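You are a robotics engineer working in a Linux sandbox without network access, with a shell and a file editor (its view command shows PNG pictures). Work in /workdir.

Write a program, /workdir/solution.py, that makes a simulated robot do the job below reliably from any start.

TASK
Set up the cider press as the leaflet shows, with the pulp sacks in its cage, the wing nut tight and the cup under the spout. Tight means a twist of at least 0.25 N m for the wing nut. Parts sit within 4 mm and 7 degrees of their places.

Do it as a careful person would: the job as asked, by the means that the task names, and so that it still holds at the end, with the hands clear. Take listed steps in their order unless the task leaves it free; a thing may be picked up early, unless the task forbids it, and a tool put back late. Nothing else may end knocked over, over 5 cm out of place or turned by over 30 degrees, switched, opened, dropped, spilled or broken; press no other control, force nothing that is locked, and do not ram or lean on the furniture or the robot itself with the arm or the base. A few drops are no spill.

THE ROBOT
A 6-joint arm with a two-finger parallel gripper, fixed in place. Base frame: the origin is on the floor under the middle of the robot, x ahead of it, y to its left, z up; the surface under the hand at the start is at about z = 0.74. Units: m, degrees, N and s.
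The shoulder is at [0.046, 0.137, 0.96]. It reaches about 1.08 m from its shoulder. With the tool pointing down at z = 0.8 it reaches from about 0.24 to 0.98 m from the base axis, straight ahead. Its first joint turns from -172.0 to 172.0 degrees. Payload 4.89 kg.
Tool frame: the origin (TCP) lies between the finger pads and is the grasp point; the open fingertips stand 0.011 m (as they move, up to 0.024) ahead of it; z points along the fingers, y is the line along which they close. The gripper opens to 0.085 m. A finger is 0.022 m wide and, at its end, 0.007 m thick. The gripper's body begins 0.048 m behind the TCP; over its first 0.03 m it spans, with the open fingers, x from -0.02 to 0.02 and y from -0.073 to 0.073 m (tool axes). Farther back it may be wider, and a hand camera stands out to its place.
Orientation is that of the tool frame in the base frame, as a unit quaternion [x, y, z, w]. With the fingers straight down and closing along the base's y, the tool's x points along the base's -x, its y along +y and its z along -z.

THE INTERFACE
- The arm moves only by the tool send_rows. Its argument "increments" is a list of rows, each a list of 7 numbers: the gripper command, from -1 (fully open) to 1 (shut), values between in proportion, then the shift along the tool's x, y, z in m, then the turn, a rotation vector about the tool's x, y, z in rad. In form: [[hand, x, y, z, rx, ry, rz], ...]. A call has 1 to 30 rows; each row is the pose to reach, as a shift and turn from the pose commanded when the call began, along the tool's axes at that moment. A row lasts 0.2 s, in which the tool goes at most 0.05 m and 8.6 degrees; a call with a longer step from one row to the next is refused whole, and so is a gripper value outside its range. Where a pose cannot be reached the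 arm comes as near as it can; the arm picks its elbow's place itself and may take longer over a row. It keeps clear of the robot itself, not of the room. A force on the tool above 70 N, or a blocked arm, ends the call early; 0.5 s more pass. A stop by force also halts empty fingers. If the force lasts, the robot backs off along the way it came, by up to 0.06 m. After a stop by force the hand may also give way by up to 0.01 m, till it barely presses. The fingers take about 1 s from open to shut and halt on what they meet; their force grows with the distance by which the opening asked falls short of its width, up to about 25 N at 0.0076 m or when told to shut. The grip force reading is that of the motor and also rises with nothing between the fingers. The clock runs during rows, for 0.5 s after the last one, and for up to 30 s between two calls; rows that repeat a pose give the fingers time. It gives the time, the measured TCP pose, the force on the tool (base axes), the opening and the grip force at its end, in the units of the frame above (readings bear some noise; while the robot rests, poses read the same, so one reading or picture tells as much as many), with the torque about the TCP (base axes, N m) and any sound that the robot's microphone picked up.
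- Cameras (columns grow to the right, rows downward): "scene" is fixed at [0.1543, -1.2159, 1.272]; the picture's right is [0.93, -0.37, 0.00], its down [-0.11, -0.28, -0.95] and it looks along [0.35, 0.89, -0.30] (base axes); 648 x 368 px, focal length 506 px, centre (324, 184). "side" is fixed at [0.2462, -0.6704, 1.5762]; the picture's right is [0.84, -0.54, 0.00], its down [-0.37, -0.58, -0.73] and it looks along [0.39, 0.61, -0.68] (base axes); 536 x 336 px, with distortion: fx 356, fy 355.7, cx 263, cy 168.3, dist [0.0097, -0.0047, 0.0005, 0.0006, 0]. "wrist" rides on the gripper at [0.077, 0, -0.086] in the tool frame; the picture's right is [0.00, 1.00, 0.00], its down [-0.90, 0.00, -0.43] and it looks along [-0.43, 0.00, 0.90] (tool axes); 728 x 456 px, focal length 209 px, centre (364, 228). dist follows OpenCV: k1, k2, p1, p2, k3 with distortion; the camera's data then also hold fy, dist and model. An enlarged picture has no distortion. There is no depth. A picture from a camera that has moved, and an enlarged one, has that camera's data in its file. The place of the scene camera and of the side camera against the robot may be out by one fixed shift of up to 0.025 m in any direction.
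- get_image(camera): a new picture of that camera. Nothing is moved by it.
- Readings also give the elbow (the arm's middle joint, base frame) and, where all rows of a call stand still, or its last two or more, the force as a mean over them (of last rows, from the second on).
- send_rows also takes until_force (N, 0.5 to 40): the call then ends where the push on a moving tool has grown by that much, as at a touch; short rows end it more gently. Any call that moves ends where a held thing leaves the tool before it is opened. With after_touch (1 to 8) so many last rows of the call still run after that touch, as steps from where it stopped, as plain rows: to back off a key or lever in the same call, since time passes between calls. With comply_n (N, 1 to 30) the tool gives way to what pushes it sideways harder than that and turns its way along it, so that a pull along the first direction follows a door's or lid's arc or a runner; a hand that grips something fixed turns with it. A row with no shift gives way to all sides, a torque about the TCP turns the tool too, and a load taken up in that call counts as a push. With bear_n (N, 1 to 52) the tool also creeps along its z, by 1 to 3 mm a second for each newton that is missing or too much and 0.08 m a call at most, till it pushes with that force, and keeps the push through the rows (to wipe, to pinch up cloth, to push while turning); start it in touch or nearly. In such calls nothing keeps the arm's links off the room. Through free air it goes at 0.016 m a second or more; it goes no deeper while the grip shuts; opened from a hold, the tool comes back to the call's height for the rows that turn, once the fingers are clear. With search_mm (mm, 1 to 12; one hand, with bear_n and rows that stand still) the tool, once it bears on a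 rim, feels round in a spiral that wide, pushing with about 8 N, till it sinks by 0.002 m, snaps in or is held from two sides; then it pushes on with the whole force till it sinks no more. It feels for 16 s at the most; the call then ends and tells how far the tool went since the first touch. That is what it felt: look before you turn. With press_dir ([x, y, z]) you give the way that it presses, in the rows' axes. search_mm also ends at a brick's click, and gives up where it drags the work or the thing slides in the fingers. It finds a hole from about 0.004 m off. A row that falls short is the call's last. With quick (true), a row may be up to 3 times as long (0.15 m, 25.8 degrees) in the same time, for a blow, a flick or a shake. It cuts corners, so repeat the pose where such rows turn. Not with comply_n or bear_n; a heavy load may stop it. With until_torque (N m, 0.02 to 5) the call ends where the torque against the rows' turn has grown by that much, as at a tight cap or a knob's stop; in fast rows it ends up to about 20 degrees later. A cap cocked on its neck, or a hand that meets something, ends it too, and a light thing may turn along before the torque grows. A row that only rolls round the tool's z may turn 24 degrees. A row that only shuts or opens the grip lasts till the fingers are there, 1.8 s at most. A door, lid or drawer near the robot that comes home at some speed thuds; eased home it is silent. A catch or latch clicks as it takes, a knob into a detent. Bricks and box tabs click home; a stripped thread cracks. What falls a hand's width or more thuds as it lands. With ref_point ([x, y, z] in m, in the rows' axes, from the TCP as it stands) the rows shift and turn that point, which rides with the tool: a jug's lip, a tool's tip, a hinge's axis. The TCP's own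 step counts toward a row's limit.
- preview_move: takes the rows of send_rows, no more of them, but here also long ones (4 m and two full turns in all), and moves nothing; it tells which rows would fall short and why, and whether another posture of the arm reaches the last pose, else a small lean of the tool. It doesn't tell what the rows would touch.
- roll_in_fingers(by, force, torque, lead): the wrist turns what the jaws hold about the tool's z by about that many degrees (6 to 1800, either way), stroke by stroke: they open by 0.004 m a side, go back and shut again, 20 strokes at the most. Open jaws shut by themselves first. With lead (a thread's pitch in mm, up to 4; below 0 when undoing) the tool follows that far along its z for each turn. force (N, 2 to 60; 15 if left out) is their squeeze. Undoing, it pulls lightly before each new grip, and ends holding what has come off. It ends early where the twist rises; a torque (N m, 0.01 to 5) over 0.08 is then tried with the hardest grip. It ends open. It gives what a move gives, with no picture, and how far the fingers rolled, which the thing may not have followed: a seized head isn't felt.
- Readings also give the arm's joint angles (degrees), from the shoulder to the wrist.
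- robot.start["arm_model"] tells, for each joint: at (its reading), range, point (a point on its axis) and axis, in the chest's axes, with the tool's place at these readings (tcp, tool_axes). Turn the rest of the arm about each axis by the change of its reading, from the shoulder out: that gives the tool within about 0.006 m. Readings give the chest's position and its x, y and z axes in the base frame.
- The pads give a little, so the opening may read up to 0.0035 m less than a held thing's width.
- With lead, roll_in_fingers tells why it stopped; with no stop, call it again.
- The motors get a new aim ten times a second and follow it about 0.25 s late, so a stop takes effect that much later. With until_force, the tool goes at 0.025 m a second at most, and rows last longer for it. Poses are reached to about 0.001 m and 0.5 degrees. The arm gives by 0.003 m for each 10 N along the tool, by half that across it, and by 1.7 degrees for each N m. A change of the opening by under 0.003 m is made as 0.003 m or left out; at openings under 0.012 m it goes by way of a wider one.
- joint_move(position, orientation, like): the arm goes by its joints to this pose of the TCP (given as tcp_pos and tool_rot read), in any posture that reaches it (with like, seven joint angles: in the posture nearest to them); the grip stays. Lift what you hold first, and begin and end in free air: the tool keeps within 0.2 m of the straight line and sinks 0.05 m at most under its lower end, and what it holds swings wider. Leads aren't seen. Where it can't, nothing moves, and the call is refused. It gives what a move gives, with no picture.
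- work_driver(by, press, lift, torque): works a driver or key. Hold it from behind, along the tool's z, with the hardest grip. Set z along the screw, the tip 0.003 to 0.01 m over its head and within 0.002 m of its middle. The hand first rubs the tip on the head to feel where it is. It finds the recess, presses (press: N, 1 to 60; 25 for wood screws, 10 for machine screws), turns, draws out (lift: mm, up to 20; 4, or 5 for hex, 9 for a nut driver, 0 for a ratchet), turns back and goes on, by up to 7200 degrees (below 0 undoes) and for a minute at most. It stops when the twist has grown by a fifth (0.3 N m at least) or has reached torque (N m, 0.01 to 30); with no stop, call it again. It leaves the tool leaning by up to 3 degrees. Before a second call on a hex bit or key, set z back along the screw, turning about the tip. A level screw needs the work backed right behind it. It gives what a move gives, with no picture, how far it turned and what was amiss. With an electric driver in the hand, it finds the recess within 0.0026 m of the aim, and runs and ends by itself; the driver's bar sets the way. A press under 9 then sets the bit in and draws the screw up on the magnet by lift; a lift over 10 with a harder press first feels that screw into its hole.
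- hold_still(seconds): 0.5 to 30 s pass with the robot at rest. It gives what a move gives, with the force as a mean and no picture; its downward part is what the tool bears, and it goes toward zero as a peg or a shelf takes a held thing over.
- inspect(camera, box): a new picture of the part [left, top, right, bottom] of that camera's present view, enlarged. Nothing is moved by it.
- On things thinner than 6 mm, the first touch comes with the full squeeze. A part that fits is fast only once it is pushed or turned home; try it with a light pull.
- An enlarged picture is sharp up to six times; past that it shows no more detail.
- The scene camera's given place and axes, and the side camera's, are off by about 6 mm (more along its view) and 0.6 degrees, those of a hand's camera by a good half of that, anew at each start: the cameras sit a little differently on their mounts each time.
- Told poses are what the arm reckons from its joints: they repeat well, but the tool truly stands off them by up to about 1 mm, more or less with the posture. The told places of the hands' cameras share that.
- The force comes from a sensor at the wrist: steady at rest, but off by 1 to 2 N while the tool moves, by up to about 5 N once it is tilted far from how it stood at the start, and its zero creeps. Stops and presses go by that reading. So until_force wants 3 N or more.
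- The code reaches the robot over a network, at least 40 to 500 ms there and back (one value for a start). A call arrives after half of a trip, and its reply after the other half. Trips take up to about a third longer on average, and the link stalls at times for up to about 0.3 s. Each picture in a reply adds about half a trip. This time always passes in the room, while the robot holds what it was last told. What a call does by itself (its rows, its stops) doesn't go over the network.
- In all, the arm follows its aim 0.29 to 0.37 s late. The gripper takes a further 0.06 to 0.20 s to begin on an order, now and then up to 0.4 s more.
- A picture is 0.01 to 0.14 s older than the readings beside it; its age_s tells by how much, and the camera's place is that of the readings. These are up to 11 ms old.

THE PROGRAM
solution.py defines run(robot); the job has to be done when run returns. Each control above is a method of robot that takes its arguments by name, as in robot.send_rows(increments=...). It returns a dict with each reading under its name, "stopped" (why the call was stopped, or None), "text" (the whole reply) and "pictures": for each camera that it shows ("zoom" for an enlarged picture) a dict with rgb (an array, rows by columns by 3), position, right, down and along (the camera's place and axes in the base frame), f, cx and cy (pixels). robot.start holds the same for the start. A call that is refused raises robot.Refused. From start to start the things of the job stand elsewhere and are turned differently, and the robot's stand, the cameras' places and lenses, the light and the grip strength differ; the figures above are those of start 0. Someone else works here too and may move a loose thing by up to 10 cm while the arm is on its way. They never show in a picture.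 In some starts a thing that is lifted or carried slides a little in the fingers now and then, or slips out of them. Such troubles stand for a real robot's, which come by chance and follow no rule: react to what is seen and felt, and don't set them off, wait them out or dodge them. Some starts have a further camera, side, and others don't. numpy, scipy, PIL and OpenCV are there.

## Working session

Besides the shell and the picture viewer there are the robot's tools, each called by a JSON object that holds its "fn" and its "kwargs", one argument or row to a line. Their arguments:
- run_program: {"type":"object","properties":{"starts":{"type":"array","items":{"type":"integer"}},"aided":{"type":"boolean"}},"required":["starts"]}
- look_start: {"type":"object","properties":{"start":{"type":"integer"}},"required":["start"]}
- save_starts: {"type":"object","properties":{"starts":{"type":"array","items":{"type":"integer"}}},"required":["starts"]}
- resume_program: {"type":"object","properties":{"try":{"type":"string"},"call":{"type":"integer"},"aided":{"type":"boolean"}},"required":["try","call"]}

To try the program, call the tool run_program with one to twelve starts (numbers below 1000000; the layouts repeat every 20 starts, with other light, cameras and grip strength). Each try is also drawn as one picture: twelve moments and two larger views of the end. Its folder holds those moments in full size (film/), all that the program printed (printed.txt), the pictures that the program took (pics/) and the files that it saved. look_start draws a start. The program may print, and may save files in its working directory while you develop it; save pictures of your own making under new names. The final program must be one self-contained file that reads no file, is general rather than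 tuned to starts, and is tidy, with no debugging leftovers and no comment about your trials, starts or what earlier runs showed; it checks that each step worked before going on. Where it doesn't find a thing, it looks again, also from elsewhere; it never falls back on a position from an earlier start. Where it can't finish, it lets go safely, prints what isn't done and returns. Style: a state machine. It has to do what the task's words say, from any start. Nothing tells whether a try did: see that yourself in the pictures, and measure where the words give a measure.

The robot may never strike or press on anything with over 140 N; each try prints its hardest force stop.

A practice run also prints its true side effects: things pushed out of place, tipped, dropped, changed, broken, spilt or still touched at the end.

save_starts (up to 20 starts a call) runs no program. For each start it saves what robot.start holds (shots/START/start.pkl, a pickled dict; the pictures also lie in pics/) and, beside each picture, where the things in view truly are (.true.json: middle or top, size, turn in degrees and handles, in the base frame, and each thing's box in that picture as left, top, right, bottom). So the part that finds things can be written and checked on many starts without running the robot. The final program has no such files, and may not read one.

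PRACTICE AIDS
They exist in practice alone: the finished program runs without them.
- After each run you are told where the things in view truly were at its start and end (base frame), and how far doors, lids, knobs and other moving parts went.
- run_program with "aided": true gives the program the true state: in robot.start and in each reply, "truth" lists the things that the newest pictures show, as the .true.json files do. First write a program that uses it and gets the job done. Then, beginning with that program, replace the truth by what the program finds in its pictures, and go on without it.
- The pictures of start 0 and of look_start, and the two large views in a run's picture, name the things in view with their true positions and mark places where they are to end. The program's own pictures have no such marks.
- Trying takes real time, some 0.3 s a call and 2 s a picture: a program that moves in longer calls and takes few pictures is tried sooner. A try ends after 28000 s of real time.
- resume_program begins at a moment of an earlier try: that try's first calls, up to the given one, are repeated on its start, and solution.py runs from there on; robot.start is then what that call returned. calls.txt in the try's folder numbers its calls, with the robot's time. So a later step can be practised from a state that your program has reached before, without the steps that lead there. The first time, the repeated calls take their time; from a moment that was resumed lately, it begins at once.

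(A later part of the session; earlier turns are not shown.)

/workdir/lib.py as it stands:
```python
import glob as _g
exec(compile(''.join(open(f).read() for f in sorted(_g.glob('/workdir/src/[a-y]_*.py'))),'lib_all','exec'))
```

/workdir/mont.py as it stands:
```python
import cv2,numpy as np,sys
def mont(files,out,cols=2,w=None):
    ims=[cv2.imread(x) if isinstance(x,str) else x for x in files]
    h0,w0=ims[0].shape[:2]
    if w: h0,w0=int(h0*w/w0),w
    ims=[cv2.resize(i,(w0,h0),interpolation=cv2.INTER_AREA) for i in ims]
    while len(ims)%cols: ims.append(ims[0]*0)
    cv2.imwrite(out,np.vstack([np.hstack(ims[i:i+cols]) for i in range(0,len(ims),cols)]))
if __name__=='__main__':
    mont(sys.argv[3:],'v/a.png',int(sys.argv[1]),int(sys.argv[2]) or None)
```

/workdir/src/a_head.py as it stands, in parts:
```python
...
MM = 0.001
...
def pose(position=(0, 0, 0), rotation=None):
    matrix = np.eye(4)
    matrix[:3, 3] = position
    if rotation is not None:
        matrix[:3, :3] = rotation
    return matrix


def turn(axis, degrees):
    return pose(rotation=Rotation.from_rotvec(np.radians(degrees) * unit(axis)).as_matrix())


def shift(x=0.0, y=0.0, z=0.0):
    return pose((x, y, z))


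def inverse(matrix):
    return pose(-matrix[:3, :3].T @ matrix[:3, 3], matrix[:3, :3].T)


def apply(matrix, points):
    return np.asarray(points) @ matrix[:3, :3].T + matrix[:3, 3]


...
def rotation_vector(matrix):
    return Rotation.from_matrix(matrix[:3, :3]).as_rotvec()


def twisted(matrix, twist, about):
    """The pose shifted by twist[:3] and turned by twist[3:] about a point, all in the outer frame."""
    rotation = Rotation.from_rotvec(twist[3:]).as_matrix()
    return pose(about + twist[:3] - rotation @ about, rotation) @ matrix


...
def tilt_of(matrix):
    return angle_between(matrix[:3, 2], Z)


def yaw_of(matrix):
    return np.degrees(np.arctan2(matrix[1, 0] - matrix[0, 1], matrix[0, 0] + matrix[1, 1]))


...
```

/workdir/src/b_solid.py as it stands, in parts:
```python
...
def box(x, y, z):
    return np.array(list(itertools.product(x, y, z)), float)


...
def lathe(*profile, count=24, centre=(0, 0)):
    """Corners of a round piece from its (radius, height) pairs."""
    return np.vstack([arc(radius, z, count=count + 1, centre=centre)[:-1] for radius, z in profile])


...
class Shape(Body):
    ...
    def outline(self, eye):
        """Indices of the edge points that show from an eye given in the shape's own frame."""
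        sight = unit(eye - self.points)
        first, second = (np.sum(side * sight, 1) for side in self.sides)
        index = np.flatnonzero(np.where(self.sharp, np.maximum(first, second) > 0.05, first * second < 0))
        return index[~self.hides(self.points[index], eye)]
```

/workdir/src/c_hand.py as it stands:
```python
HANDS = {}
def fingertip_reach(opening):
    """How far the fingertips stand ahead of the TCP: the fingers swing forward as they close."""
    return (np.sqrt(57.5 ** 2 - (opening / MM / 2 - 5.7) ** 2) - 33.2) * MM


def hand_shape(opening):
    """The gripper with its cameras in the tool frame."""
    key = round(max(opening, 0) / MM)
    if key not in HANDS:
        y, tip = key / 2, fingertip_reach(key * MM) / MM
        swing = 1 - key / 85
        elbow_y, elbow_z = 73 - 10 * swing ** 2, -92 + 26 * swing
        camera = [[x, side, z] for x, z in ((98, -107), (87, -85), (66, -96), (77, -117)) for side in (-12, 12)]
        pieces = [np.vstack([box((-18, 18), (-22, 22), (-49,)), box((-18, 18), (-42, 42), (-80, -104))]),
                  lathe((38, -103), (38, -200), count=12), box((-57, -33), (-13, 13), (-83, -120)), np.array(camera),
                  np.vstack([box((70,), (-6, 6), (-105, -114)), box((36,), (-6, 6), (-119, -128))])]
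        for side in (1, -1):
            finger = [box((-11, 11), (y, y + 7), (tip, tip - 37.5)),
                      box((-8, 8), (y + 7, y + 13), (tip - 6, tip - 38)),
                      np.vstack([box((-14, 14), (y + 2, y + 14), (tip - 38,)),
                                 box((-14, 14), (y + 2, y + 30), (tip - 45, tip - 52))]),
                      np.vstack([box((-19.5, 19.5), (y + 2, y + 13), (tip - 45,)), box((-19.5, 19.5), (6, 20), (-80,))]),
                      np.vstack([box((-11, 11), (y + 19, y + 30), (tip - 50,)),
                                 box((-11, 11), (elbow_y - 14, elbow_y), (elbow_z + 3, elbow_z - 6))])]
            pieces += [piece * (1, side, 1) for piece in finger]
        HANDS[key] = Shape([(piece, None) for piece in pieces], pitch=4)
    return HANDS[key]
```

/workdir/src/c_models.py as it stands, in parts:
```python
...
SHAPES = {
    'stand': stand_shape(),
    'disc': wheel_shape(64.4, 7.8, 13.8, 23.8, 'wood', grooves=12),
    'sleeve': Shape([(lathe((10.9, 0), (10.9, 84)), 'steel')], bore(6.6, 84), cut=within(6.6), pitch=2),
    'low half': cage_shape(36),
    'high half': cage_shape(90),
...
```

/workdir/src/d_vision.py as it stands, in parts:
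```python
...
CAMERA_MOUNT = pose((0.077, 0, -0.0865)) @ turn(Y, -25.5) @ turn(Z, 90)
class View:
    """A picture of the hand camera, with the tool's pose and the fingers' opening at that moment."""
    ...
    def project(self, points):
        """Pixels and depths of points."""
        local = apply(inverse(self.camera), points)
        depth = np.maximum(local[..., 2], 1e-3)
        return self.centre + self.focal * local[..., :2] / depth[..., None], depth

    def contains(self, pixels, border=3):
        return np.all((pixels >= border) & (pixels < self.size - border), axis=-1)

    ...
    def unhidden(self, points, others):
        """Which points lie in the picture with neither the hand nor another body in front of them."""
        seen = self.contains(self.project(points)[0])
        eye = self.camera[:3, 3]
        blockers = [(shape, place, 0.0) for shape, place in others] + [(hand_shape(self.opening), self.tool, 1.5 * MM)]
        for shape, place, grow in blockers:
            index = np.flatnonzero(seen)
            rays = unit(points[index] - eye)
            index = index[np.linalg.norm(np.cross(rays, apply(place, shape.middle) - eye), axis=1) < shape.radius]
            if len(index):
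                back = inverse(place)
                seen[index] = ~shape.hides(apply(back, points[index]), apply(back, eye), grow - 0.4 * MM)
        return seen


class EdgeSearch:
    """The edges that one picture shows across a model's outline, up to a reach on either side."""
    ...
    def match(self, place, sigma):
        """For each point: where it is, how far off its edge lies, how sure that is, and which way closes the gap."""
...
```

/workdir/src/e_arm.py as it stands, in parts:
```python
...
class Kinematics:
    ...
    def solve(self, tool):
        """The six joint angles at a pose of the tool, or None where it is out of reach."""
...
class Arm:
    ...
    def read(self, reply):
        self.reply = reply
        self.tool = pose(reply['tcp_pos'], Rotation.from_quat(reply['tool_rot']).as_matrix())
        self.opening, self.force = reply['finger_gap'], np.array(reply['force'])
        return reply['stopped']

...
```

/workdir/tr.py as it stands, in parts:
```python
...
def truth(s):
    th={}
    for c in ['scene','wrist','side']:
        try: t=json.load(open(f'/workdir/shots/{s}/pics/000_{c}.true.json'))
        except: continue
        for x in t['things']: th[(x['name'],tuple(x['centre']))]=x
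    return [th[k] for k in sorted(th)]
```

View /workdir/v/a.png

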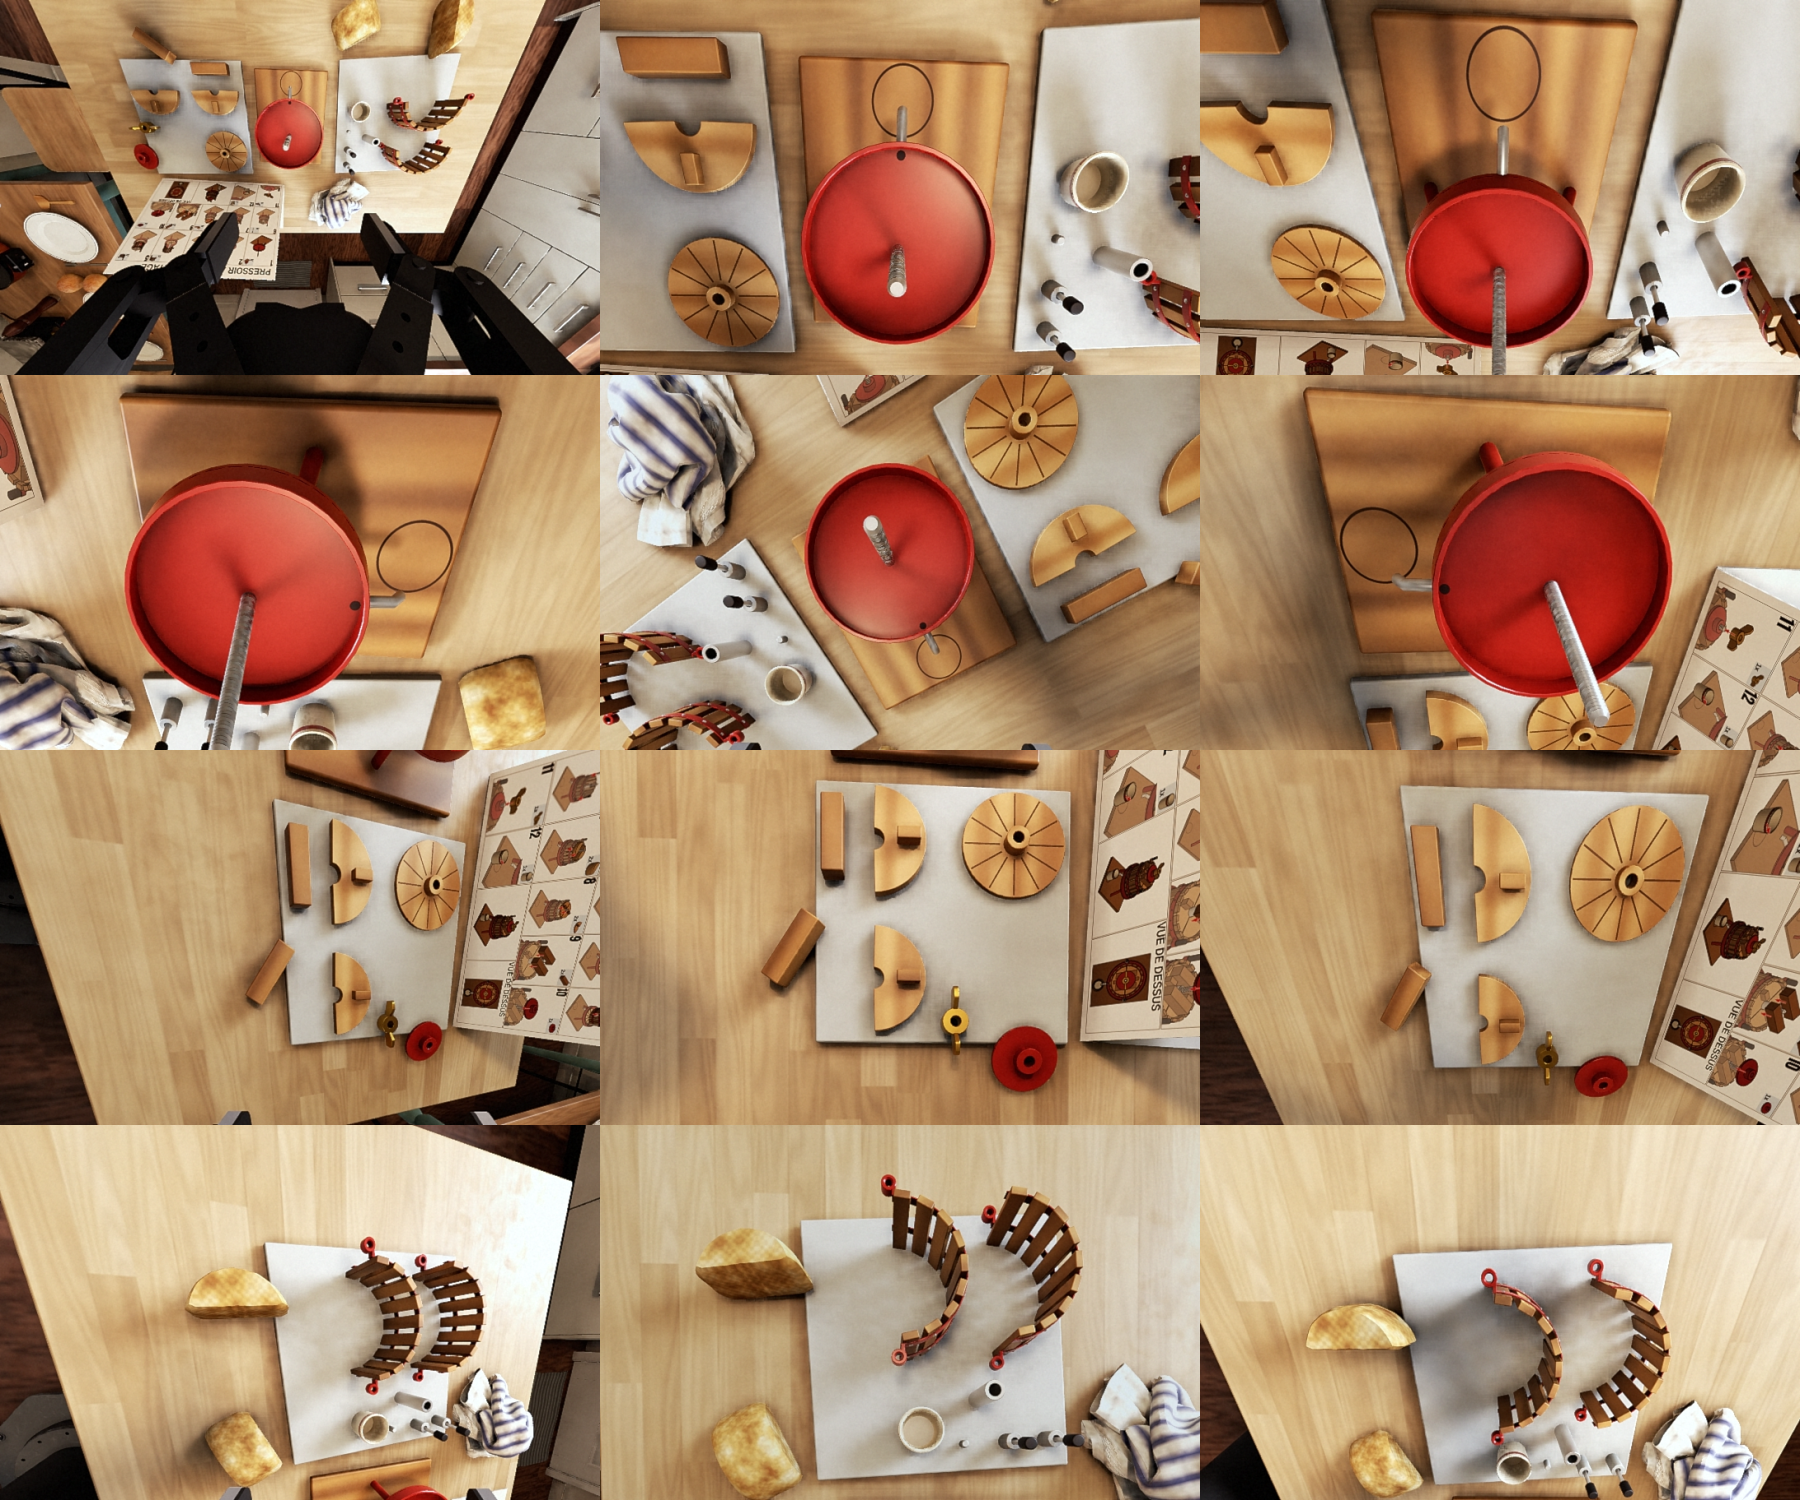

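```bash
cd /workdir && cat >> src/d_vision.py <<'EOF'


def solve_step(blocks, prior, offset):
    """One least-squares step from (Jacobian, misses, weights) blocks and a prior that lies at an offset."""
    normal, right = prior.copy(), prior @ offset
    for jacobian, misses, weights in blocks:
        normal += jacobian.T @ (weights[:, None] * jacobian)
        right += jacobian.T @ (weights * misses)
    return np.linalg.solve(normal, right)


def stiffness(shifts, turns, axes=np.eye(3)):
    """The prior for a pose that may be off by so many millimetres and degrees along and about the axes."""
    frame = np.kron(np.eye(2), axes)
    return frame @ np.diag(np.r_[np.multiply(shifts, MM), np.radians(turns)] ** -2.0) @ frame.T


def lever(points, about, directions):
    return np.c_[directions, np.cross(points - about, directions)]


def fit(views, shape, place, others=(), reaches=(6, 3, 1.5), prior=stiffness((20, 20, 8), (8, 8, 30)), most=300):
    """Moves a model from a guess onto its edges in the pictures. Gives its pose and the share of edges that show."""
    guess = place
    for reach in np.multiply(reaches, MM):
        searches = [EdgeSearch(view, shape, place, reach, others, most) for view in views]
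        for sigma in reach / np.array([2, 2, 2.5, 3, 3.5, 4]):
            middle, blocks = apply(place, shape.middle), []
            for search in searches:
                points, misses, weights, directions = search.match(place, sigma)
                blocks.append((lever(points, middle, directions), 1.4 * misses,
                               weights * 40 / max(search.expected, 40) / sigma ** 2))
            offset = np.r_[apply(guess, shape.middle) - middle, rotation_vector(guess @ inverse(place))]
            place = twisted(place, solve_step(blocks, prior, offset), middle)
    support = np.concatenate([search.support(place, sigma + 0.3 * MM) for search in searches])
    return place, support.sum() / max(len(support), 0.2 * sum(search.expected for search in searches), 1)


def calibrate(views, shape, place):
    """Fits a level model and the camera's seat on the hand together. The views get the new seat."""
    mount, moved = views[0].mount, np.zeros(12)
    prior = np.zeros((12, 12))
    prior[:6, :6], prior[6:, 6:] = stiffness((50, 50, 10), (0.05, 0.05, 20)), stiffness((5, 5, 5), (0.6, 0.6, 0.6))
    for reach in np.array([16, 10, 6, 3, 1.5, 1.2]) * MM:
        searches = [EdgeSearch(view, shape, place, reach, most=900) for view in views]
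        for sigma in reach / np.array([2, 2, 2, 2.5, 2.5, 3, 3.5, 4]):
            blocks = []
            for search in searches:
                points, misses, weights, directions = search.match(place, sigma)
                camera = search.view.camera
                seat = -lever(points, camera[:3, 3], directions) @ np.kron(np.eye(2), camera[:3, :3])
                blocks.append((np.c_[lever(points, place[:3, 3], directions), seat], 1.4 * misses,
                               weights * 0.2 / sigma ** 2))
            step = solve_step(blocks, prior, -moved)
            moved += step
            place, mount = twisted(place, step[:6], place[:3, 3]), mount @ twisted(pose(), step[6:], np.zeros(3))
            for view in views:
                view.mount = mount
    return place, mount, np.mean(np.concatenate([search.support(place, 0.7 * MM) for search in searches]))
EOF
cat > data.py <<'EOF'
from lib import *
import glob, json, tr, pickle, time
RUNS=sorted(glob.glob('runs/00[678]_start*'),key=lambda r:int(r.split('start')[1])%20)
def load_view(png,opening=.085,mount=CAMERA_MOUNT):
    d=json.load(open(png[:-4]+'.json')); d['rgb']=cv2.imread(png)[:,:,::-1].copy()
    return View(d,opening,mount)
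def survey(run):
    fs=[f for f in sorted(glob.glob(run+'/pics/*.png')) if '/000_' not in f]
    return [load_view(f) for f in fs]
NAMES={'apple pulp sack':'sack','cage pin':'pin','cider cup':'cup','cider press stand':'stand','drain disc':'disc','half moon plank':'plank','high eyed cage half':'high half','low eyed cage half':'low half','pressing block':'block','spindle sleeve':'sleeve','thrust plate':'plate','wing nut':'nut'}
def truth_guesses(x):
    """candidate model poses for a truth entry"""
    n=NAMES[x['name']]; s=SHAPES[n]; yaw=x['yaw']+90
    if n=='nut' : yaw=x['yaw']+90
    out=[]
    t=x['tilt']
    axes=[0] if t<3 else range(0,360,30)
    for a in axes:
        R=turn(turn(Z,a)[:3,0],t if t>=3 else 0)@turn(Z,yaw)
        P=shift(*(np.array(x['centre'])-apply(R,s.middle)))@R
        out.append(P)
    return n,out
def draw(view,items,scale=1):
    im=cv2.resize(view.rgb[:,:,::-1],None,fx=scale,fy=scale)
    for shape,place,col in items:
        i=shape.outline(apply(inverse(place),view.camera[:3,3]))
        px,_=view.project(apply(place,shape.points[i]))
        for p in px:
            if view.contains(p): cv2.circle(im,tuple(((p+.5)*scale).astype(int).tolist()),1 if scale>1 else 0,col,-1)
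    return im
EOF
cat > t1.py <<'EOF'
from data import *
np.set_printoptions(precision=1,suppress=True,linewidth=160)
cal={}
for run in RUNS:
    s=int(run.split('start')[1]); V=survey(run); T=tr.truth(s%20)
    st=[x for x in T if 'stand' in x['name']][0]
    P=shift(*st['centre'][:2],.74)@turn(Z,st['yaw']+90)@shift(.0325)
    t=time.time()
    G=shift(P[0,3]+.006,P[1,3]-.005,.74)
    Q,M,sc=calibrate(V[1:6],SHAPES['stand'],G)
    D=inverse(CAMERA_MOUNT)@M
    print(s,(Q[:3,3]-P[:3,3])/MM,round(yaw_of(Q)-yaw_of(P),1),D[:3,3]/MM,np.degrees(rotation_vector(D)).round(2)*10,round(sc,2),round(time.time()-t,1))
    cal[run]=(Q,M)
pickle.dump(cal,open('cal.pkl','wb'))
st=pickle.load(open('shots/0/start.pkl','rb')); print(st['arm_model']['range'])
EOF
python3 t1.py
```

```text
0 [0.2 1.1 0.5] -0.4 [-0.2  5.5  1.8] [ 7.4  1.8 -3.8] 0.69 0.4
1 [ 3.9 -3.9  0.4] -0.5 [-1.5  7.2 -1.4] [7.6 1.3 7.6] 0.32 0.3
22 [-1.1 -0.5 -0.2] 0.3 [-1.4 -0.1  0.3] [ 1.6  2.6 -1.9] 0.67 0.4
23 [ 5.4 -5.  -2.8] -0.4 [2.9 1.4 0.9] [ 3.2 -5.9  0.7] 0.25 0.3
5 [ 5.7 -4.8 -2.6] -0.1 [5.3 0.7 3. ] [ 3.7 -6.6 -4.1] 0.25 0.3
26 [ 4.1 -4.4  0.5] -0.1 [ 0.5  2.6 -2.5] [ 1.8 -1.4  3.8] 0.27 0.4
7 [ 5.3 -4.   0.5] -0.3 [-0.7  0.2  1.9] [-0.5  0.4 -0.6] 0.23 0.3
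28 [ 5.6 -3.2 -3.1] 0.6 [ 1.  -3.2  0.1] [ -3.4   2.2 -10.2] 0.24 0.3
9 [ 4.4 -3.8  2. ] -0.1 [2.  4.7 0.7] [ 7.  -3.4  1.4] 0.2 0.3
30 [ 6. -5.  0.] 1.0 [ 0.  0. -0.] [-0. -0.  0.] nan 0.3
31 [ 4.1 -4.2 -2.2] -0.2 [ 3.2  2.6 -1.5] [ 2.5 -4.  -3.6] 0.26 0.3
32 [ 6. -5. -0.] 3.0 [-0.1  0.1 -0. ] [ 0.  0. -0.] nan 0.3
33 [ 3.3 -3.7 -2.2] -0.0 [ 0.3  2.  -1.4] [ 2.7  1.4 -1. ] 0.3 0.3
34 [ 0.4  0.4 -0.4] 0.2 [-1.8  0.9  0.1] [ 4.5  0.5 -1.4] 0.71 0.4
15 [ 0.7 -0.4  0.2] 0.4 [-1.1  0.2  6.9] [-0.4  2.2 -4.7] 0.7 0.4
36 [ 1.   1.6 -0.2] 0.1 [-0.6  1.2  8.1] [ 5.7  1.7 -3.3] 0.74 0.4
37 [ 4.5 -3.8 -1.1] -1.1 [ 5.7  0.9 -0.8] [-0.2 -7.  -4.4] 0.25 0.3
38 [ 0.5 -0.5 -0.4] 0.1 [0.7 4.5 3.2] [ 4.9  2.6 -0.1] 0.67 0.4
39 [-1.   0.2 -0.3] -0.0 [1.3 4.6 5.8] [-0.3 -0.6  3.4] 0.71 0.3
[[-170.0, 170.0], [-95.0, 112.0], [0.0, 0.0], [2.0, 164.0], [-66.0, 273.0], [-170.0, 170.0], [-175.0, 175.0]]
numpy/_core/fromnumeric.py:3860: RuntimeWarning: Mean of empty slice.
  return _methods._mean(a, axis=axis, dtype=dtype,
numpy/_core/_methods.py:144: RuntimeWarning: invalid value encountered in scalar divide
  ret = ret.dtype.type(ret / rcount)
```

```bash
cd /workdir && ls runs/007_start30/pics runs/008_start32/pics | tr '\n' ' '; cat runs/007_start30/printed.txt runs/008_start32/printed.txt | tail -20; cat > t2.py <<'EOF'
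from data import *
from mont import mont
run='runs/007_start7'; s=7; V=survey(run); T=tr.truth(s%20)
st=[x for x in T if 'stand' in x['name']][0]
P=shift(*st['centre'][:2],.74)@turn(Z,st['yaw']+90)@shift(.0325)
G=shift(P[0,3]+.006,P[1,3]-.005,.74)
ims=[]
for v in V[1:3]:
    im=draw(v,[(SHAPES['stand'],G,(0,255,0))])
    S=EdgeSearch(v,SHAPES['stand'],G,.016,most=900)
    for p,n,o,w,sc in zip(S.pixels,S.normals,S.offsets,S.strength,S.scale):
        for oo,ww in zip(o,w):
            if ww>.3: cv2.circle(im,tuple((p+n*oo/sc).round().astype(int).tolist()),1,(255,0,0) if ww>.7 else (255,255,0),-1)
    ims.append(im)
mont(ims,'v/a.png',2)
EOF
python3 t2.py
```

```text
runs/007_start30/pics: 000_scene.json 000_scene.png 000_side.json 000_side.png 000_wrist.json 000_wrist.png 003_wrist.json 003_wrist.png 005_zoom.json 005_zoom.png 008_zoom.json 008_zoom.png 011_zoom.json 011_zoom.png 013_zoom.json 013_zoom.png 017_zoom.json 017_zoom.png 020_zoom.json 020_zoom.png 022_zoom.json 022_zoom.png 024_zoom.json 024_zoom.png 027_zoom.json 027_zoom.png 030_zoom.json 030_zoom.png 032_zoom.json 032_zoom.png  runs/008_start32/pics: 000_scene.json 000_scene.png 000_side.json 000_side.png 000_wrist.json 000_wrist.png 003_wrist.json 003_wrist.png 005_zoom.json 005_zoom.png 008_zoom.json 008_zoom.png 011_zoom.json 011_zoom.png 013_zoom.json 013_zoom.png 017_zoom.json 017_zoom.png 020_zoom.json 020_zoom.png 022_zoom.json 022_zoom.png 024_zoom.json 024_zoom.png 027_zoom.json 027_zoom.png 030_zoom.json 030_zoom.png 032_zoom.json 032_zoom.png [ 26.6  32.8  43.9  74.5 101.9 116.6] [26.6, 32.9, 0.0, 43.9, 74.5, 101.9, 116.6] 45
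[ 37.5  33.1  42.5  70.8 101.  128.1] [37.5, 33.1, 0.0, 42.7, 70.9, 101.1, 128.2] 42
```

View /workdir/v/a.png

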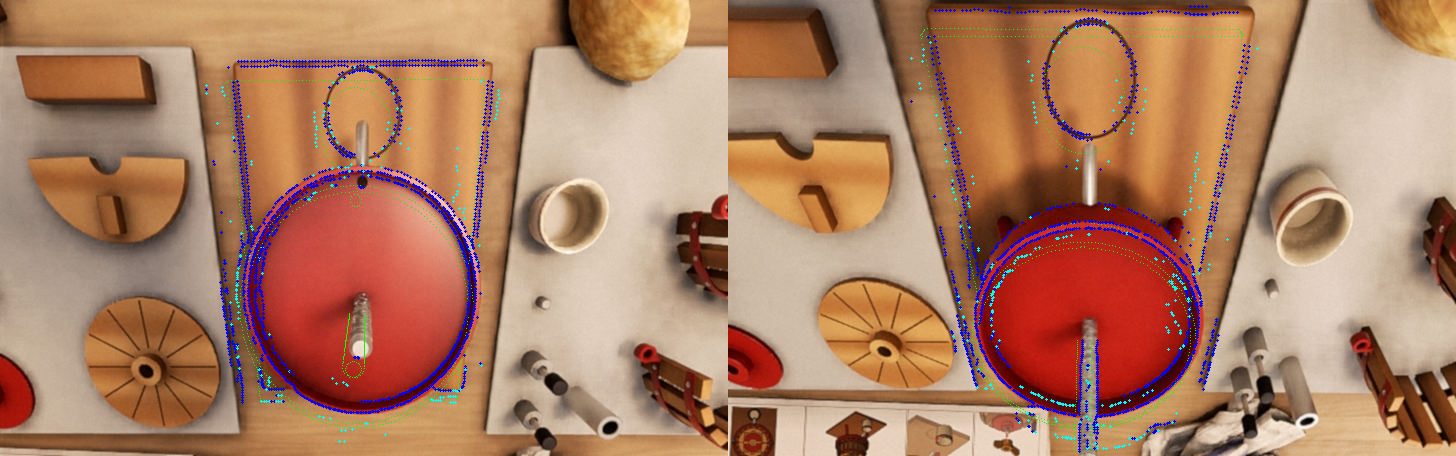

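```bash
cd /workdir && cat > t2.py <<'EOF'
from data import *
np.set_printoptions(precision=2,suppress=True,linewidth=160)
for run,s in (('runs/007_start7',7),('runs/007_start30',10)):
    V=survey(run); T=tr.truth(s%20)
    st=[x for x in T if 'stand' in x['name']][0]
    P=shift(*st['centre'][:2],.74)@turn(Z,st['yaw']+90)@shift(.0325)
    G=shift(P[0,3]+.006,P[1,3]-.005,.74)
    print(P[:3,3])
    for v in V[1:4]:
        S=EdgeSearch(v,SHAPES['stand'],G,.016,most=900)
        p,m,w,d=S.match(G,.008)
        print(len(p),S.expected,v.camera[:3,3],np.isnan(m).sum(),np.mean(w), np.percentile(m,[5,50,95])/MM, (np.sum(d*(P[:3,3]-G[:3,3]),1)*m).mean()/MM**2)
EOF
python3 t2.py
```

```text
[0.68 0.04 0.74]
799 900 [0.62 0.05 1.24] 0 0.720893419411689 [-11.14   0.    12.25] 32.23681840132223
852 900 [0.44 0.05 1.16] 0 0.7171826373515945 [-9.76  0.42 11.53] 26.558342003442313
883 900 [ 0.63 -0.17  1.17] 0 0.835170255853141 [-6.86 -0.62  5.05] 9.091511159022682
[0.74 0.   0.74]
795 900 [0.68 0.   1.24] 0 0.7904970632494146 [-8.54  0.    6.89] 14.691032029840683
853 900 [0.5  0.   1.16] 0 0.8368850015365299 [-7.06  0.77  7.71] 12.57321405527378
887 900 [ 0.69 -0.21  1.17] 0 0.8353913027292577 [-5.89 -0.99  6.73] 11.287569972141146
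```

```bash
cd /workdir && cat > t2.py <<'EOF'
from data import *
import lib
np.set_printoptions(precision=2,suppress=True,linewidth=160)
old=lib.solve_step
def dbg(b,p,o):
    r=old(b,p,o); print(r/MM,sum(len(x[1]) for x in b)); return r
lib.solve_step=dbg
for run,s in (('runs/007_start7',7),):
    V=survey(run); T=tr.truth(s%20)
    st=[x for x in T if 'stand' in x['name']][0]
    P=shift(*st['centre'][:2],.74)@turn(Z,st['yaw']+90)@shift(.0325)
    G=shift(P[0,3]+.006,P[1,3]-.005,.74)
    calibrate(V[1:6],SHAPES['stand'],G)
EOF
python3 t2.py | head -20
```

```text
[ -6.07   3.18   1.08  -0.05   0.29 -13.68   2.06   5.81  -2.66  -0.58  -2.46  -0.85] 4247
[ 0.55  0.77 -3.08  0.16 -0.06  5.01 -0.11 -2.17 -1.08 -5.63  1.47 -2.89] 4247
[-0.01  0.04 -0.24  0.01  0.01  0.82  0.   -0.46 -0.18 -1.11 -0.06 -0.23] 4247
[-0.1   0.25  0.01  0.07  0.03  1.13  0.26 -0.38 -0.28 -1.46 -0.3  -0.66] 4247
[ 0.02  0.01 -0.05 -0.   -0.    0.17 -0.02 -0.   -0.01  0.05  0.02 -0.01] 4247
[-0.07  0.15  0.26  0.05 -0.01  0.37  0.12 -0.09  0.02 -0.47 -0.21 -0.01] 4247
[-0.02  0.11  0.31  0.03 -0.04  0.11  0.08  0.17  0.19  0.3  -0.23  0.26] 4247
[ 0.    0.09  0.29  0.02 -0.06 -0.07  0.08  0.28  0.25  0.62 -0.28  0.36] 4247
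[ 5.69 -4.61  1.42 -0.28 -0.15  6.14 -2.47 -3.16  3.75  8.27  2.05  4.02] 0
[0. 0. 0. 0. 0. 0. 0. 0. 0. 0. 0. 0.] 0
[0. 0. 0. 0. 0. 0. 0. 0. 0. 0. 0. 0.] 0
[0. 0. 0. 0. 0. 0. 0. 0. 0. 0. 0. 0.] 0
[0. 0. 0. 0. 0. 0. 0. 0. 0. 0. 0. 0.] 0
[0. 0. 0. 0. 0. 0. 0. 0. 0. 0. 0. 0.] 0
[0. 0. 0. 0. 0. 0. 0. 0. 0. 0. 0. 0.] 0
[0. 0. 0. 0. 0. 0. 0. 0. 0. 0. 0. 0.] 0
[-2.36  1.34  0.48 -0.22  0.21 -2.24 -0.02  1.35 -1.53 -1.33  2.63 -5.45] 4247
[-0.74  0.67 -0.54  0.34  0.   -1.36 -0.44 -1.22 -1.43 -5.24  1.71 -0.98] 4247
[-0.11  0.25 -0.33  0.14  0.04  0.5  -0.16 -0.88 -0.39 -2.6   0.71 -0.59] 4247
[-0.2   0.24 -0.15  0.16  0.04  0.8  -0.15 -0.81 -0.42 -2.44  0.68 -0.7 ] 4247
```

```bash
cd /workdir && python3 - <<'EOF'
s=open('src/c_hand.py').read()
s=s.replace('''def hand_shape(opening):
    """The gripper with its cameras in the tool frame."""
    key = round(max(opening, 0) / MM)
    if key not in HANDS:
        y, tip = key / 2, fingertip_reach(key * MM) / MM
        swing = 1 - key / 85
''','''def hand_shape(opening, with_camera=True):
    """The gripper in the tool frame."""
    gap = round(max(opening, 0) / MM)
    key = gap, with_camera
    if key not in HANDS:
        y, tip = gap / 2, fingertip_reach(gap * MM) / MM
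        swing = 1 - gap / 85
''')
s=s.replace('''                  lathe((38, -103), (38, -200), count=12), box((-57, -33), (-13, 13), (-83, -120)), np.array(camera),
                  np.vstack([box((70,), (-6, 6), (-105, -114)), box((36,), (-6, 6), (-119, -128))])]
''','''                  lathe((38, -103), (38, -200), count=12), box((-57, -33), (-13, 13), (-83, -120))]
        if with_camera:
            pieces += [np.array(camera), np.vstack([box((70,), (-6, 6), (-105, -114)), box((36,), (-6, 6), (-119, -128))])]
''')
open('src/c_hand.py','w').write(s)
s=open('src/d_vision.py').read()
s=s.replace('''        blockers = [(shape, place, 0.0) for shape, place in others] + [(hand_shape(self.opening), self.tool, 1.5 * MM)]
''','''        blockers = [(shape, place, 0.0) for shape, place in others]
        blockers.append((hand_shape(self.opening, with_camera=False), self.tool, 1.5 * MM))
''')
open('src/d_vision.py','w').write(s)
EOF
python3 t1.py
```

```text
0 [0.2 1.1 0.5] -0.4 [-0.2  5.6  1.8] [ 7.4  1.8 -3.8] 0.69 0.3
1 [0.8 0.9 0.3] -0.1 [ 3.8  2.6 -0.7] [0.9 1.9 2.8] 0.74 0.3
22 [-1.2 -0.5 -0.2] 0.3 [-1.5 -0.   0.3] [ 1.6  2.8 -2. ] 0.67 0.3
23 [ 0.1 -1.6  0. ] 0.2 [-3.   4.9 -4.1] [ 3.5 -1.1 -3.1] 0.68 0.3
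5 [-0.7  1.3 -0.2] 0.2 [-0.7 -0.3 -5.8] [1.7 2.3 0.1] 0.76 0.3
26 [-0.5  0.4  0.1] 0.2 [ 2.1  1.7 -6.2] [ 0.9 -0.4  1.9] 0.7 0.3
7 [ 0.2  0.6 -0.4] -0.2 [3.1 4.1 2. ] [-1.3 -2.4 -1. ] 0.69 0.3
28 [-1.1  1.5 -0.4] 0.6 [2.3 4.5 2.2] [ 1.8  2.  -1.9] 0.69 0.3
9 [-0.4  0.  -0.4] 0.6 [-2.6  0.9 -5.8] [ 6.6  3.2 -4.5] 0.59 0.3
30 [-0.2 -0.7 -0.6] -0.1 [ 5.1  3.6 -2.3] [ 2.8  1.5 -1. ] 0.69 0.3
31 [-1.4 -0.9  0.1] -0.2 [-0.1  7.  -4.7] [ 2.2 -3.1 -2.3] 0.71 0.3
32 [ 0.4 -0.2 -0.7] -0.2 [-1.4  5.1 -7. ] [-0.4  1.4 -1.8] 0.67 0.3
33 [-1.3  0.3 -0.1] -0.3 [ 1.8  0.5 -8.1] [-0.4 -0.4  2.1] 0.74 0.3
34 [ 0.4  0.4 -0.4] 0.2 [-1.8  0.9  0.1] [ 4.5  0.5 -1.5] 0.71 0.3
15 [ 0.7 -0.4  0.2] 0.4 [-1.1  0.2  6.9] [-0.4  2.2 -4.7] 0.7 0.3
36 [ 1.   1.6 -0.2] 0.1 [-0.6  1.2  8.1] [ 5.7  1.7 -3.3] 0.74 0.3
37 [-0.6 -0.3 -0.3] 0.2 [-3.   3.8 -4.3] [-2.2  1.8  1. ] 0.67 0.3
38 [ 0.5 -0.5 -0.4] 0.1 [0.7 4.5 3.2] [ 4.9  2.6 -0.1] 0.67 0.3
39 [-1.   0.2 -0.3] -0.0 [1.3 4.6 5.8] [-0.3 -0.6  3.4] 0.71 0.3
[[-170.0, 170.0], [-95.0, 112.0], [0.0, 0.0], [2.0, 164.0], [-66.0, 273.0], [-170.0, 170.0], [-175.0, 175.0]]
```

```bash
cd /workdir && cat >> data.py <<'EOF'
import os
CAL=pickle.load(open('cal.pkl','rb')) if os.path.exists('cal.pkl') else {}
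def calibrated(run):
    V=survey(run); Q,M=CAL[run]
    for v in V: v.mount=M
    return V,Q
def lying_guesses(x):
    s=SHAPES['sack']; out=[]
    for base in (turn(Y,-90),turn(Y,90)):
        for yaw in range(0,180,15):
            R=turn(Z,yaw)@base
            out.append(shift(*(np.array(x['centre'])-apply(R,s.middle)))@R)
    return out
EOF
cat > t3.py <<'EOF'
from data import *
from mont import mont
np.set_printoptions(precision=1,suppress=True,linewidth=160)
GT={}
for run in RUNS:
    s=int(run.split('start')[1]); V,Q=calibrated(run); T=tr.truth(s%20)
    items=[]; t=time.time(); line=''
    for x in T:
        n,G=truth_guesses(x)
        if n=='stand': continue
        if n=='sack' and x['tilt']>45: G=lying_guesses(x)
        W=V[6:9] if x['centre'][1]<Q[1,3] else V[9:12]
        r=[fit(W,SHAPES[n],g,reaches=(6,3),most=120) for g in G]
        P,sc=max(r,key=lambda a:a[1])
        P,sc=fit(W,SHAPES[n],P,reaches=(3,1.5))
        items.append((n,P,sc,x))
        d=np.linalg.norm(apply(P,SHAPES[n].middle)-x['centre'])/MM
        line+=f"{n[:4]} {d:.0f}/{tilt_of(P)-x['tilt']:.0f}/{sc*100:.0f} "
    GT[run]=items
    print(s,line)
pickle.dump(GT,open('gt.pkl','wb'))
EOF
time python3 t3.py
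```

```text
0 sack 5/-1/40 sack 2/-1/53 pin 2/2/32 pin 2/2/31 cup 2/0/44 disc 2/0/74 plan 1/1/57 plan 1/0/64 high 2/0/54 low  2/0/52 bloc 1/0/61 bloc 2/1/66 slee 2/0/54 plat 1/1/62 nut 1/1/54 
1 sack 3/1/44 sack 3/0/51 pin 3/2/30 pin 3/2/34 cup 2/2/48 disc 1/0/73 plan 1/1/63 plan 2/1/68 high 2/0/54 low  2/0/52 bloc 2/1/60 bloc 1/1/74 slee 2/1/60 plat 1/1/63 nut 1/2/58 
22 sack 2/-1/54 sack 1/-2/45 pin 3/2/30 pin 2/2/30 cup 1/0/49 disc 2/1/69 plan 2/1/56 plan 2/0/58 high 2/0/50 low  1/1/45 bloc 2/-0/55 bloc 2/1/62 slee 0/1/51 plat 1/2/66 nut 1/2/51 
23 sack 2/2/39 sack 2/2/44 pin 4/2/31 pin 4/2/31 cup 2/1/39 disc 1/0/66 plan 1/1/58 plan 1/1/56 high 2/0/52 low  0/-1/47 bloc 1/1/64 bloc 1/1/61 slee 2/0/46 plat 2/2/62 nut 2/2/46 
5 sack 1/-0/54 sack 1/2/47 pin 3/2/34 pin 3/2/35 cup 2/1/38 disc 3/1/75 plan 2/1/62 plan 3/1/67 high 2/0/61 low  2/0/54 bloc 3/-2/58 bloc 2/1/77 slee 2/0/64 plat 3/1/69 nut 3/1/59 
26 sack 1/1/38 sack 2/1/35 pin 1/3/35 pin 3/5/29 cup 1/1/39 disc 1/1/65 plan 1/1/53 plan 1/1/59 high 1/0/47 low  1/1/47 bloc 1/1/60 bloc 1/0/70 slee 1/1/51 plat 2/1/53 nut 3/2/47 
7 sack 3/2/35 sack 2/-0/41 pin 4/2/27 pin 3/2/27 cup 2/0/38 disc 2/1/61 plan 2/1/53 plan 2/4/53 high 1/0/46 low  1/0/45 bloc 3/1/55 bloc 3/1/74 slee 0/1/40 plat 2/2/56 nut 4/2/42 
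28 sack 1/-0/48 sack 3/1/54 pin 3/2/32 pin 2/2/32 cup 2/1/41 disc 3/1/68 plan 2/1/62 plan 2/0/62 high 2/0/55 low  2/0/53 bloc 2/1/68 bloc 2/2/53 slee 1/0/55 plat 3/1/67 nut 2/2/54 
9 sack 4/-1/36 sack 1/1/47 pin 3/4/26 pin 2/4/24 cup 3/1/36 disc 3/1/55 plan 3/2/46 plan 2/1/52 high 2/1/36 low  2/1/32 bloc 2/3/45 bloc 5/1/48 slee 2/0/30 plat 4/2/49 nut 3/4/37 
30 sack 0/-0/44 sack 1/0/35 pin 6/3/22 pin 3/2/29 cup 1/1/41 disc 0/1/61 plan 2/0/52 plan 1/2/53 high 1/0/45 low  1/1/43 bloc 2/3/56 bloc 1/1/66 slee 1/1/49 plat 2/0/53 nut 3/3/40 
31 sack 2/0/63 sack 3/0/59 pin 2/5/39 pin 5/6/35 cup 4/1/51 disc 1/1/71 plan 2/2/62 plan 0/1/64 high 3/0/61 low  3/0/58 bloc 2/1/60 bloc 3/1/63 slee 3/1/58 plat 2/1/70 nut 2/1/61 
32 sack 1/1/38 sack 0/1/44 pin 4/2/26 pin 5/2/26 cup 2/1/28 disc 2/1/55 plan 2/1/46 plan 2/3/43 high 0/1/41 low  1/1/38 bloc 1/2/59 bloc 1/1/65 slee 1/0/42 plat 3/1/48 nut 4/3/37 
33 sack 2/0/48 sack 2/-1/41 pin 4/3/33 pin 4/3/33 cup 3/1/37 disc 2/0/65 plan 1/1/52 plan 1/1/58 high 2/0/50 low  2/1/51 bloc 2/1/56 bloc 3/2/74 slee 2/1/57 plat 2/1/54 nut 1/2/49 
34 sack 1/1/45 sack 1/1/43 pin 2/2/32 pin 3/2/29 cup 2/2/38 disc 1/1/64 plan 2/1/59 plan 1/2/60 high 1/0/49 low  2/1/40 bloc 1/1/61 bloc 1/1/74 slee 2/1/46 plat 1/2/60 nut 3/2/46 
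15 sack 2/0/57 sack 2/2/55 pin 4/1/35 pin 3/2/36 cup 3/1/49 disc 1/0/74 plan 2/1/60 plan 1/0/64 high 2/0/56 low  2/1/57 bloc 2/2/61 bloc 1/1/67 slee 2/0/54 plat 2/1/71 nut 1/2/55 
36 sack 1/1/58 sack 3/0/63 pin 3/2/37 pin 1/2/37 cup 3/1/52 disc 3/1/77 plan 3/1/61 plan 2/1/68 high 2/0/61 low  3/0/62 bloc 2/3/60 bloc 2/0/67 slee 3/0/59 plat 3/1/74 nut 3/1/60 
37 sack 2/-1/50 sack 2/2/46 pin 3/1/35 pin 2/2/33 cup 2/0/44 disc 3/0/66 plan 2/1/57 plan 2/1/57 high 2/0/52 low  2/1/50 bloc 2/1/50 bloc 2/1/65 slee 0/1/19 plat 2/1/65 nut 1/2/50 
38 sack 2/-0/53 sack 2/1/47 pin 3/1/31 pin 3/2/32 cup 1/1/41 disc 2/1/67 plan 1/0/55 plan 1/1/59 high 2/1/47 low  1/1/46 bloc 1/2/60 bloc 2/1/59 slee 1/0/46 plat 1/2/58 nut 1/2/45 
39 sack 4/-0/45 sack 1/0/49 pin 2/1/42 pin 4/2/33 cup 1/1/43 disc 1/1/71 plan 1/0/62 plan 2/0/60 high 0/0/48 low  0/0/46 bloc 3/1/67 bloc 2/1/70 slee 1/1/50 plat 2/1/62 nut 2/2/49 
real	0m14.390s
user	0m14.729s
sys	0m0.144s
```

```bash
cd /workdir && cat >> data.py <<'EOF'
def ortho(v,frame,z,x=(-.35,.45),y=(-.6,.6),px=.002):
    xs=np.arange(x[1],x[0],-px); ys=np.arange(y[1],y[0],-px)
    G=np.stack(np.broadcast_arrays(xs[:,None],ys[None,:],z),-1)
    p,_=v.project(apply(frame,G)); p=p.astype(np.float32)
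    return cv2.remap(v.rgb[:,:,::-1].copy(),p[...,0],p[...,1],cv2.INTER_LINEAR)
EOF
cat > t4.py <<'EOF'
from data import *
from mont import mont
ims=[]
for run in RUNS[:16]:
    V,Q=calibrated(run)
    im=ortho(V[0],shift(*Q[:3,3]),.012,px=.0025)
    for x in np.arange(-.3,.41,.1): cv2.line(im,(0,int((.45-x)/.0025)),(6,int((.45-x)/.0025)),(255,0,0))
    for y in np.arange(-.5,.51,.1): cv2.line(im,(int((.6-y)/.0025),313),(int((.6-y)/.0025),320),(255,0,0))
    cv2.putText(im,run.split('start')[1],(10,300),0,.7,(255,0,0),2)
    ims.append(im)
mont(ims,'v/a.png',4)
EOF
python3 t4.py
```

```text
(no output)
```

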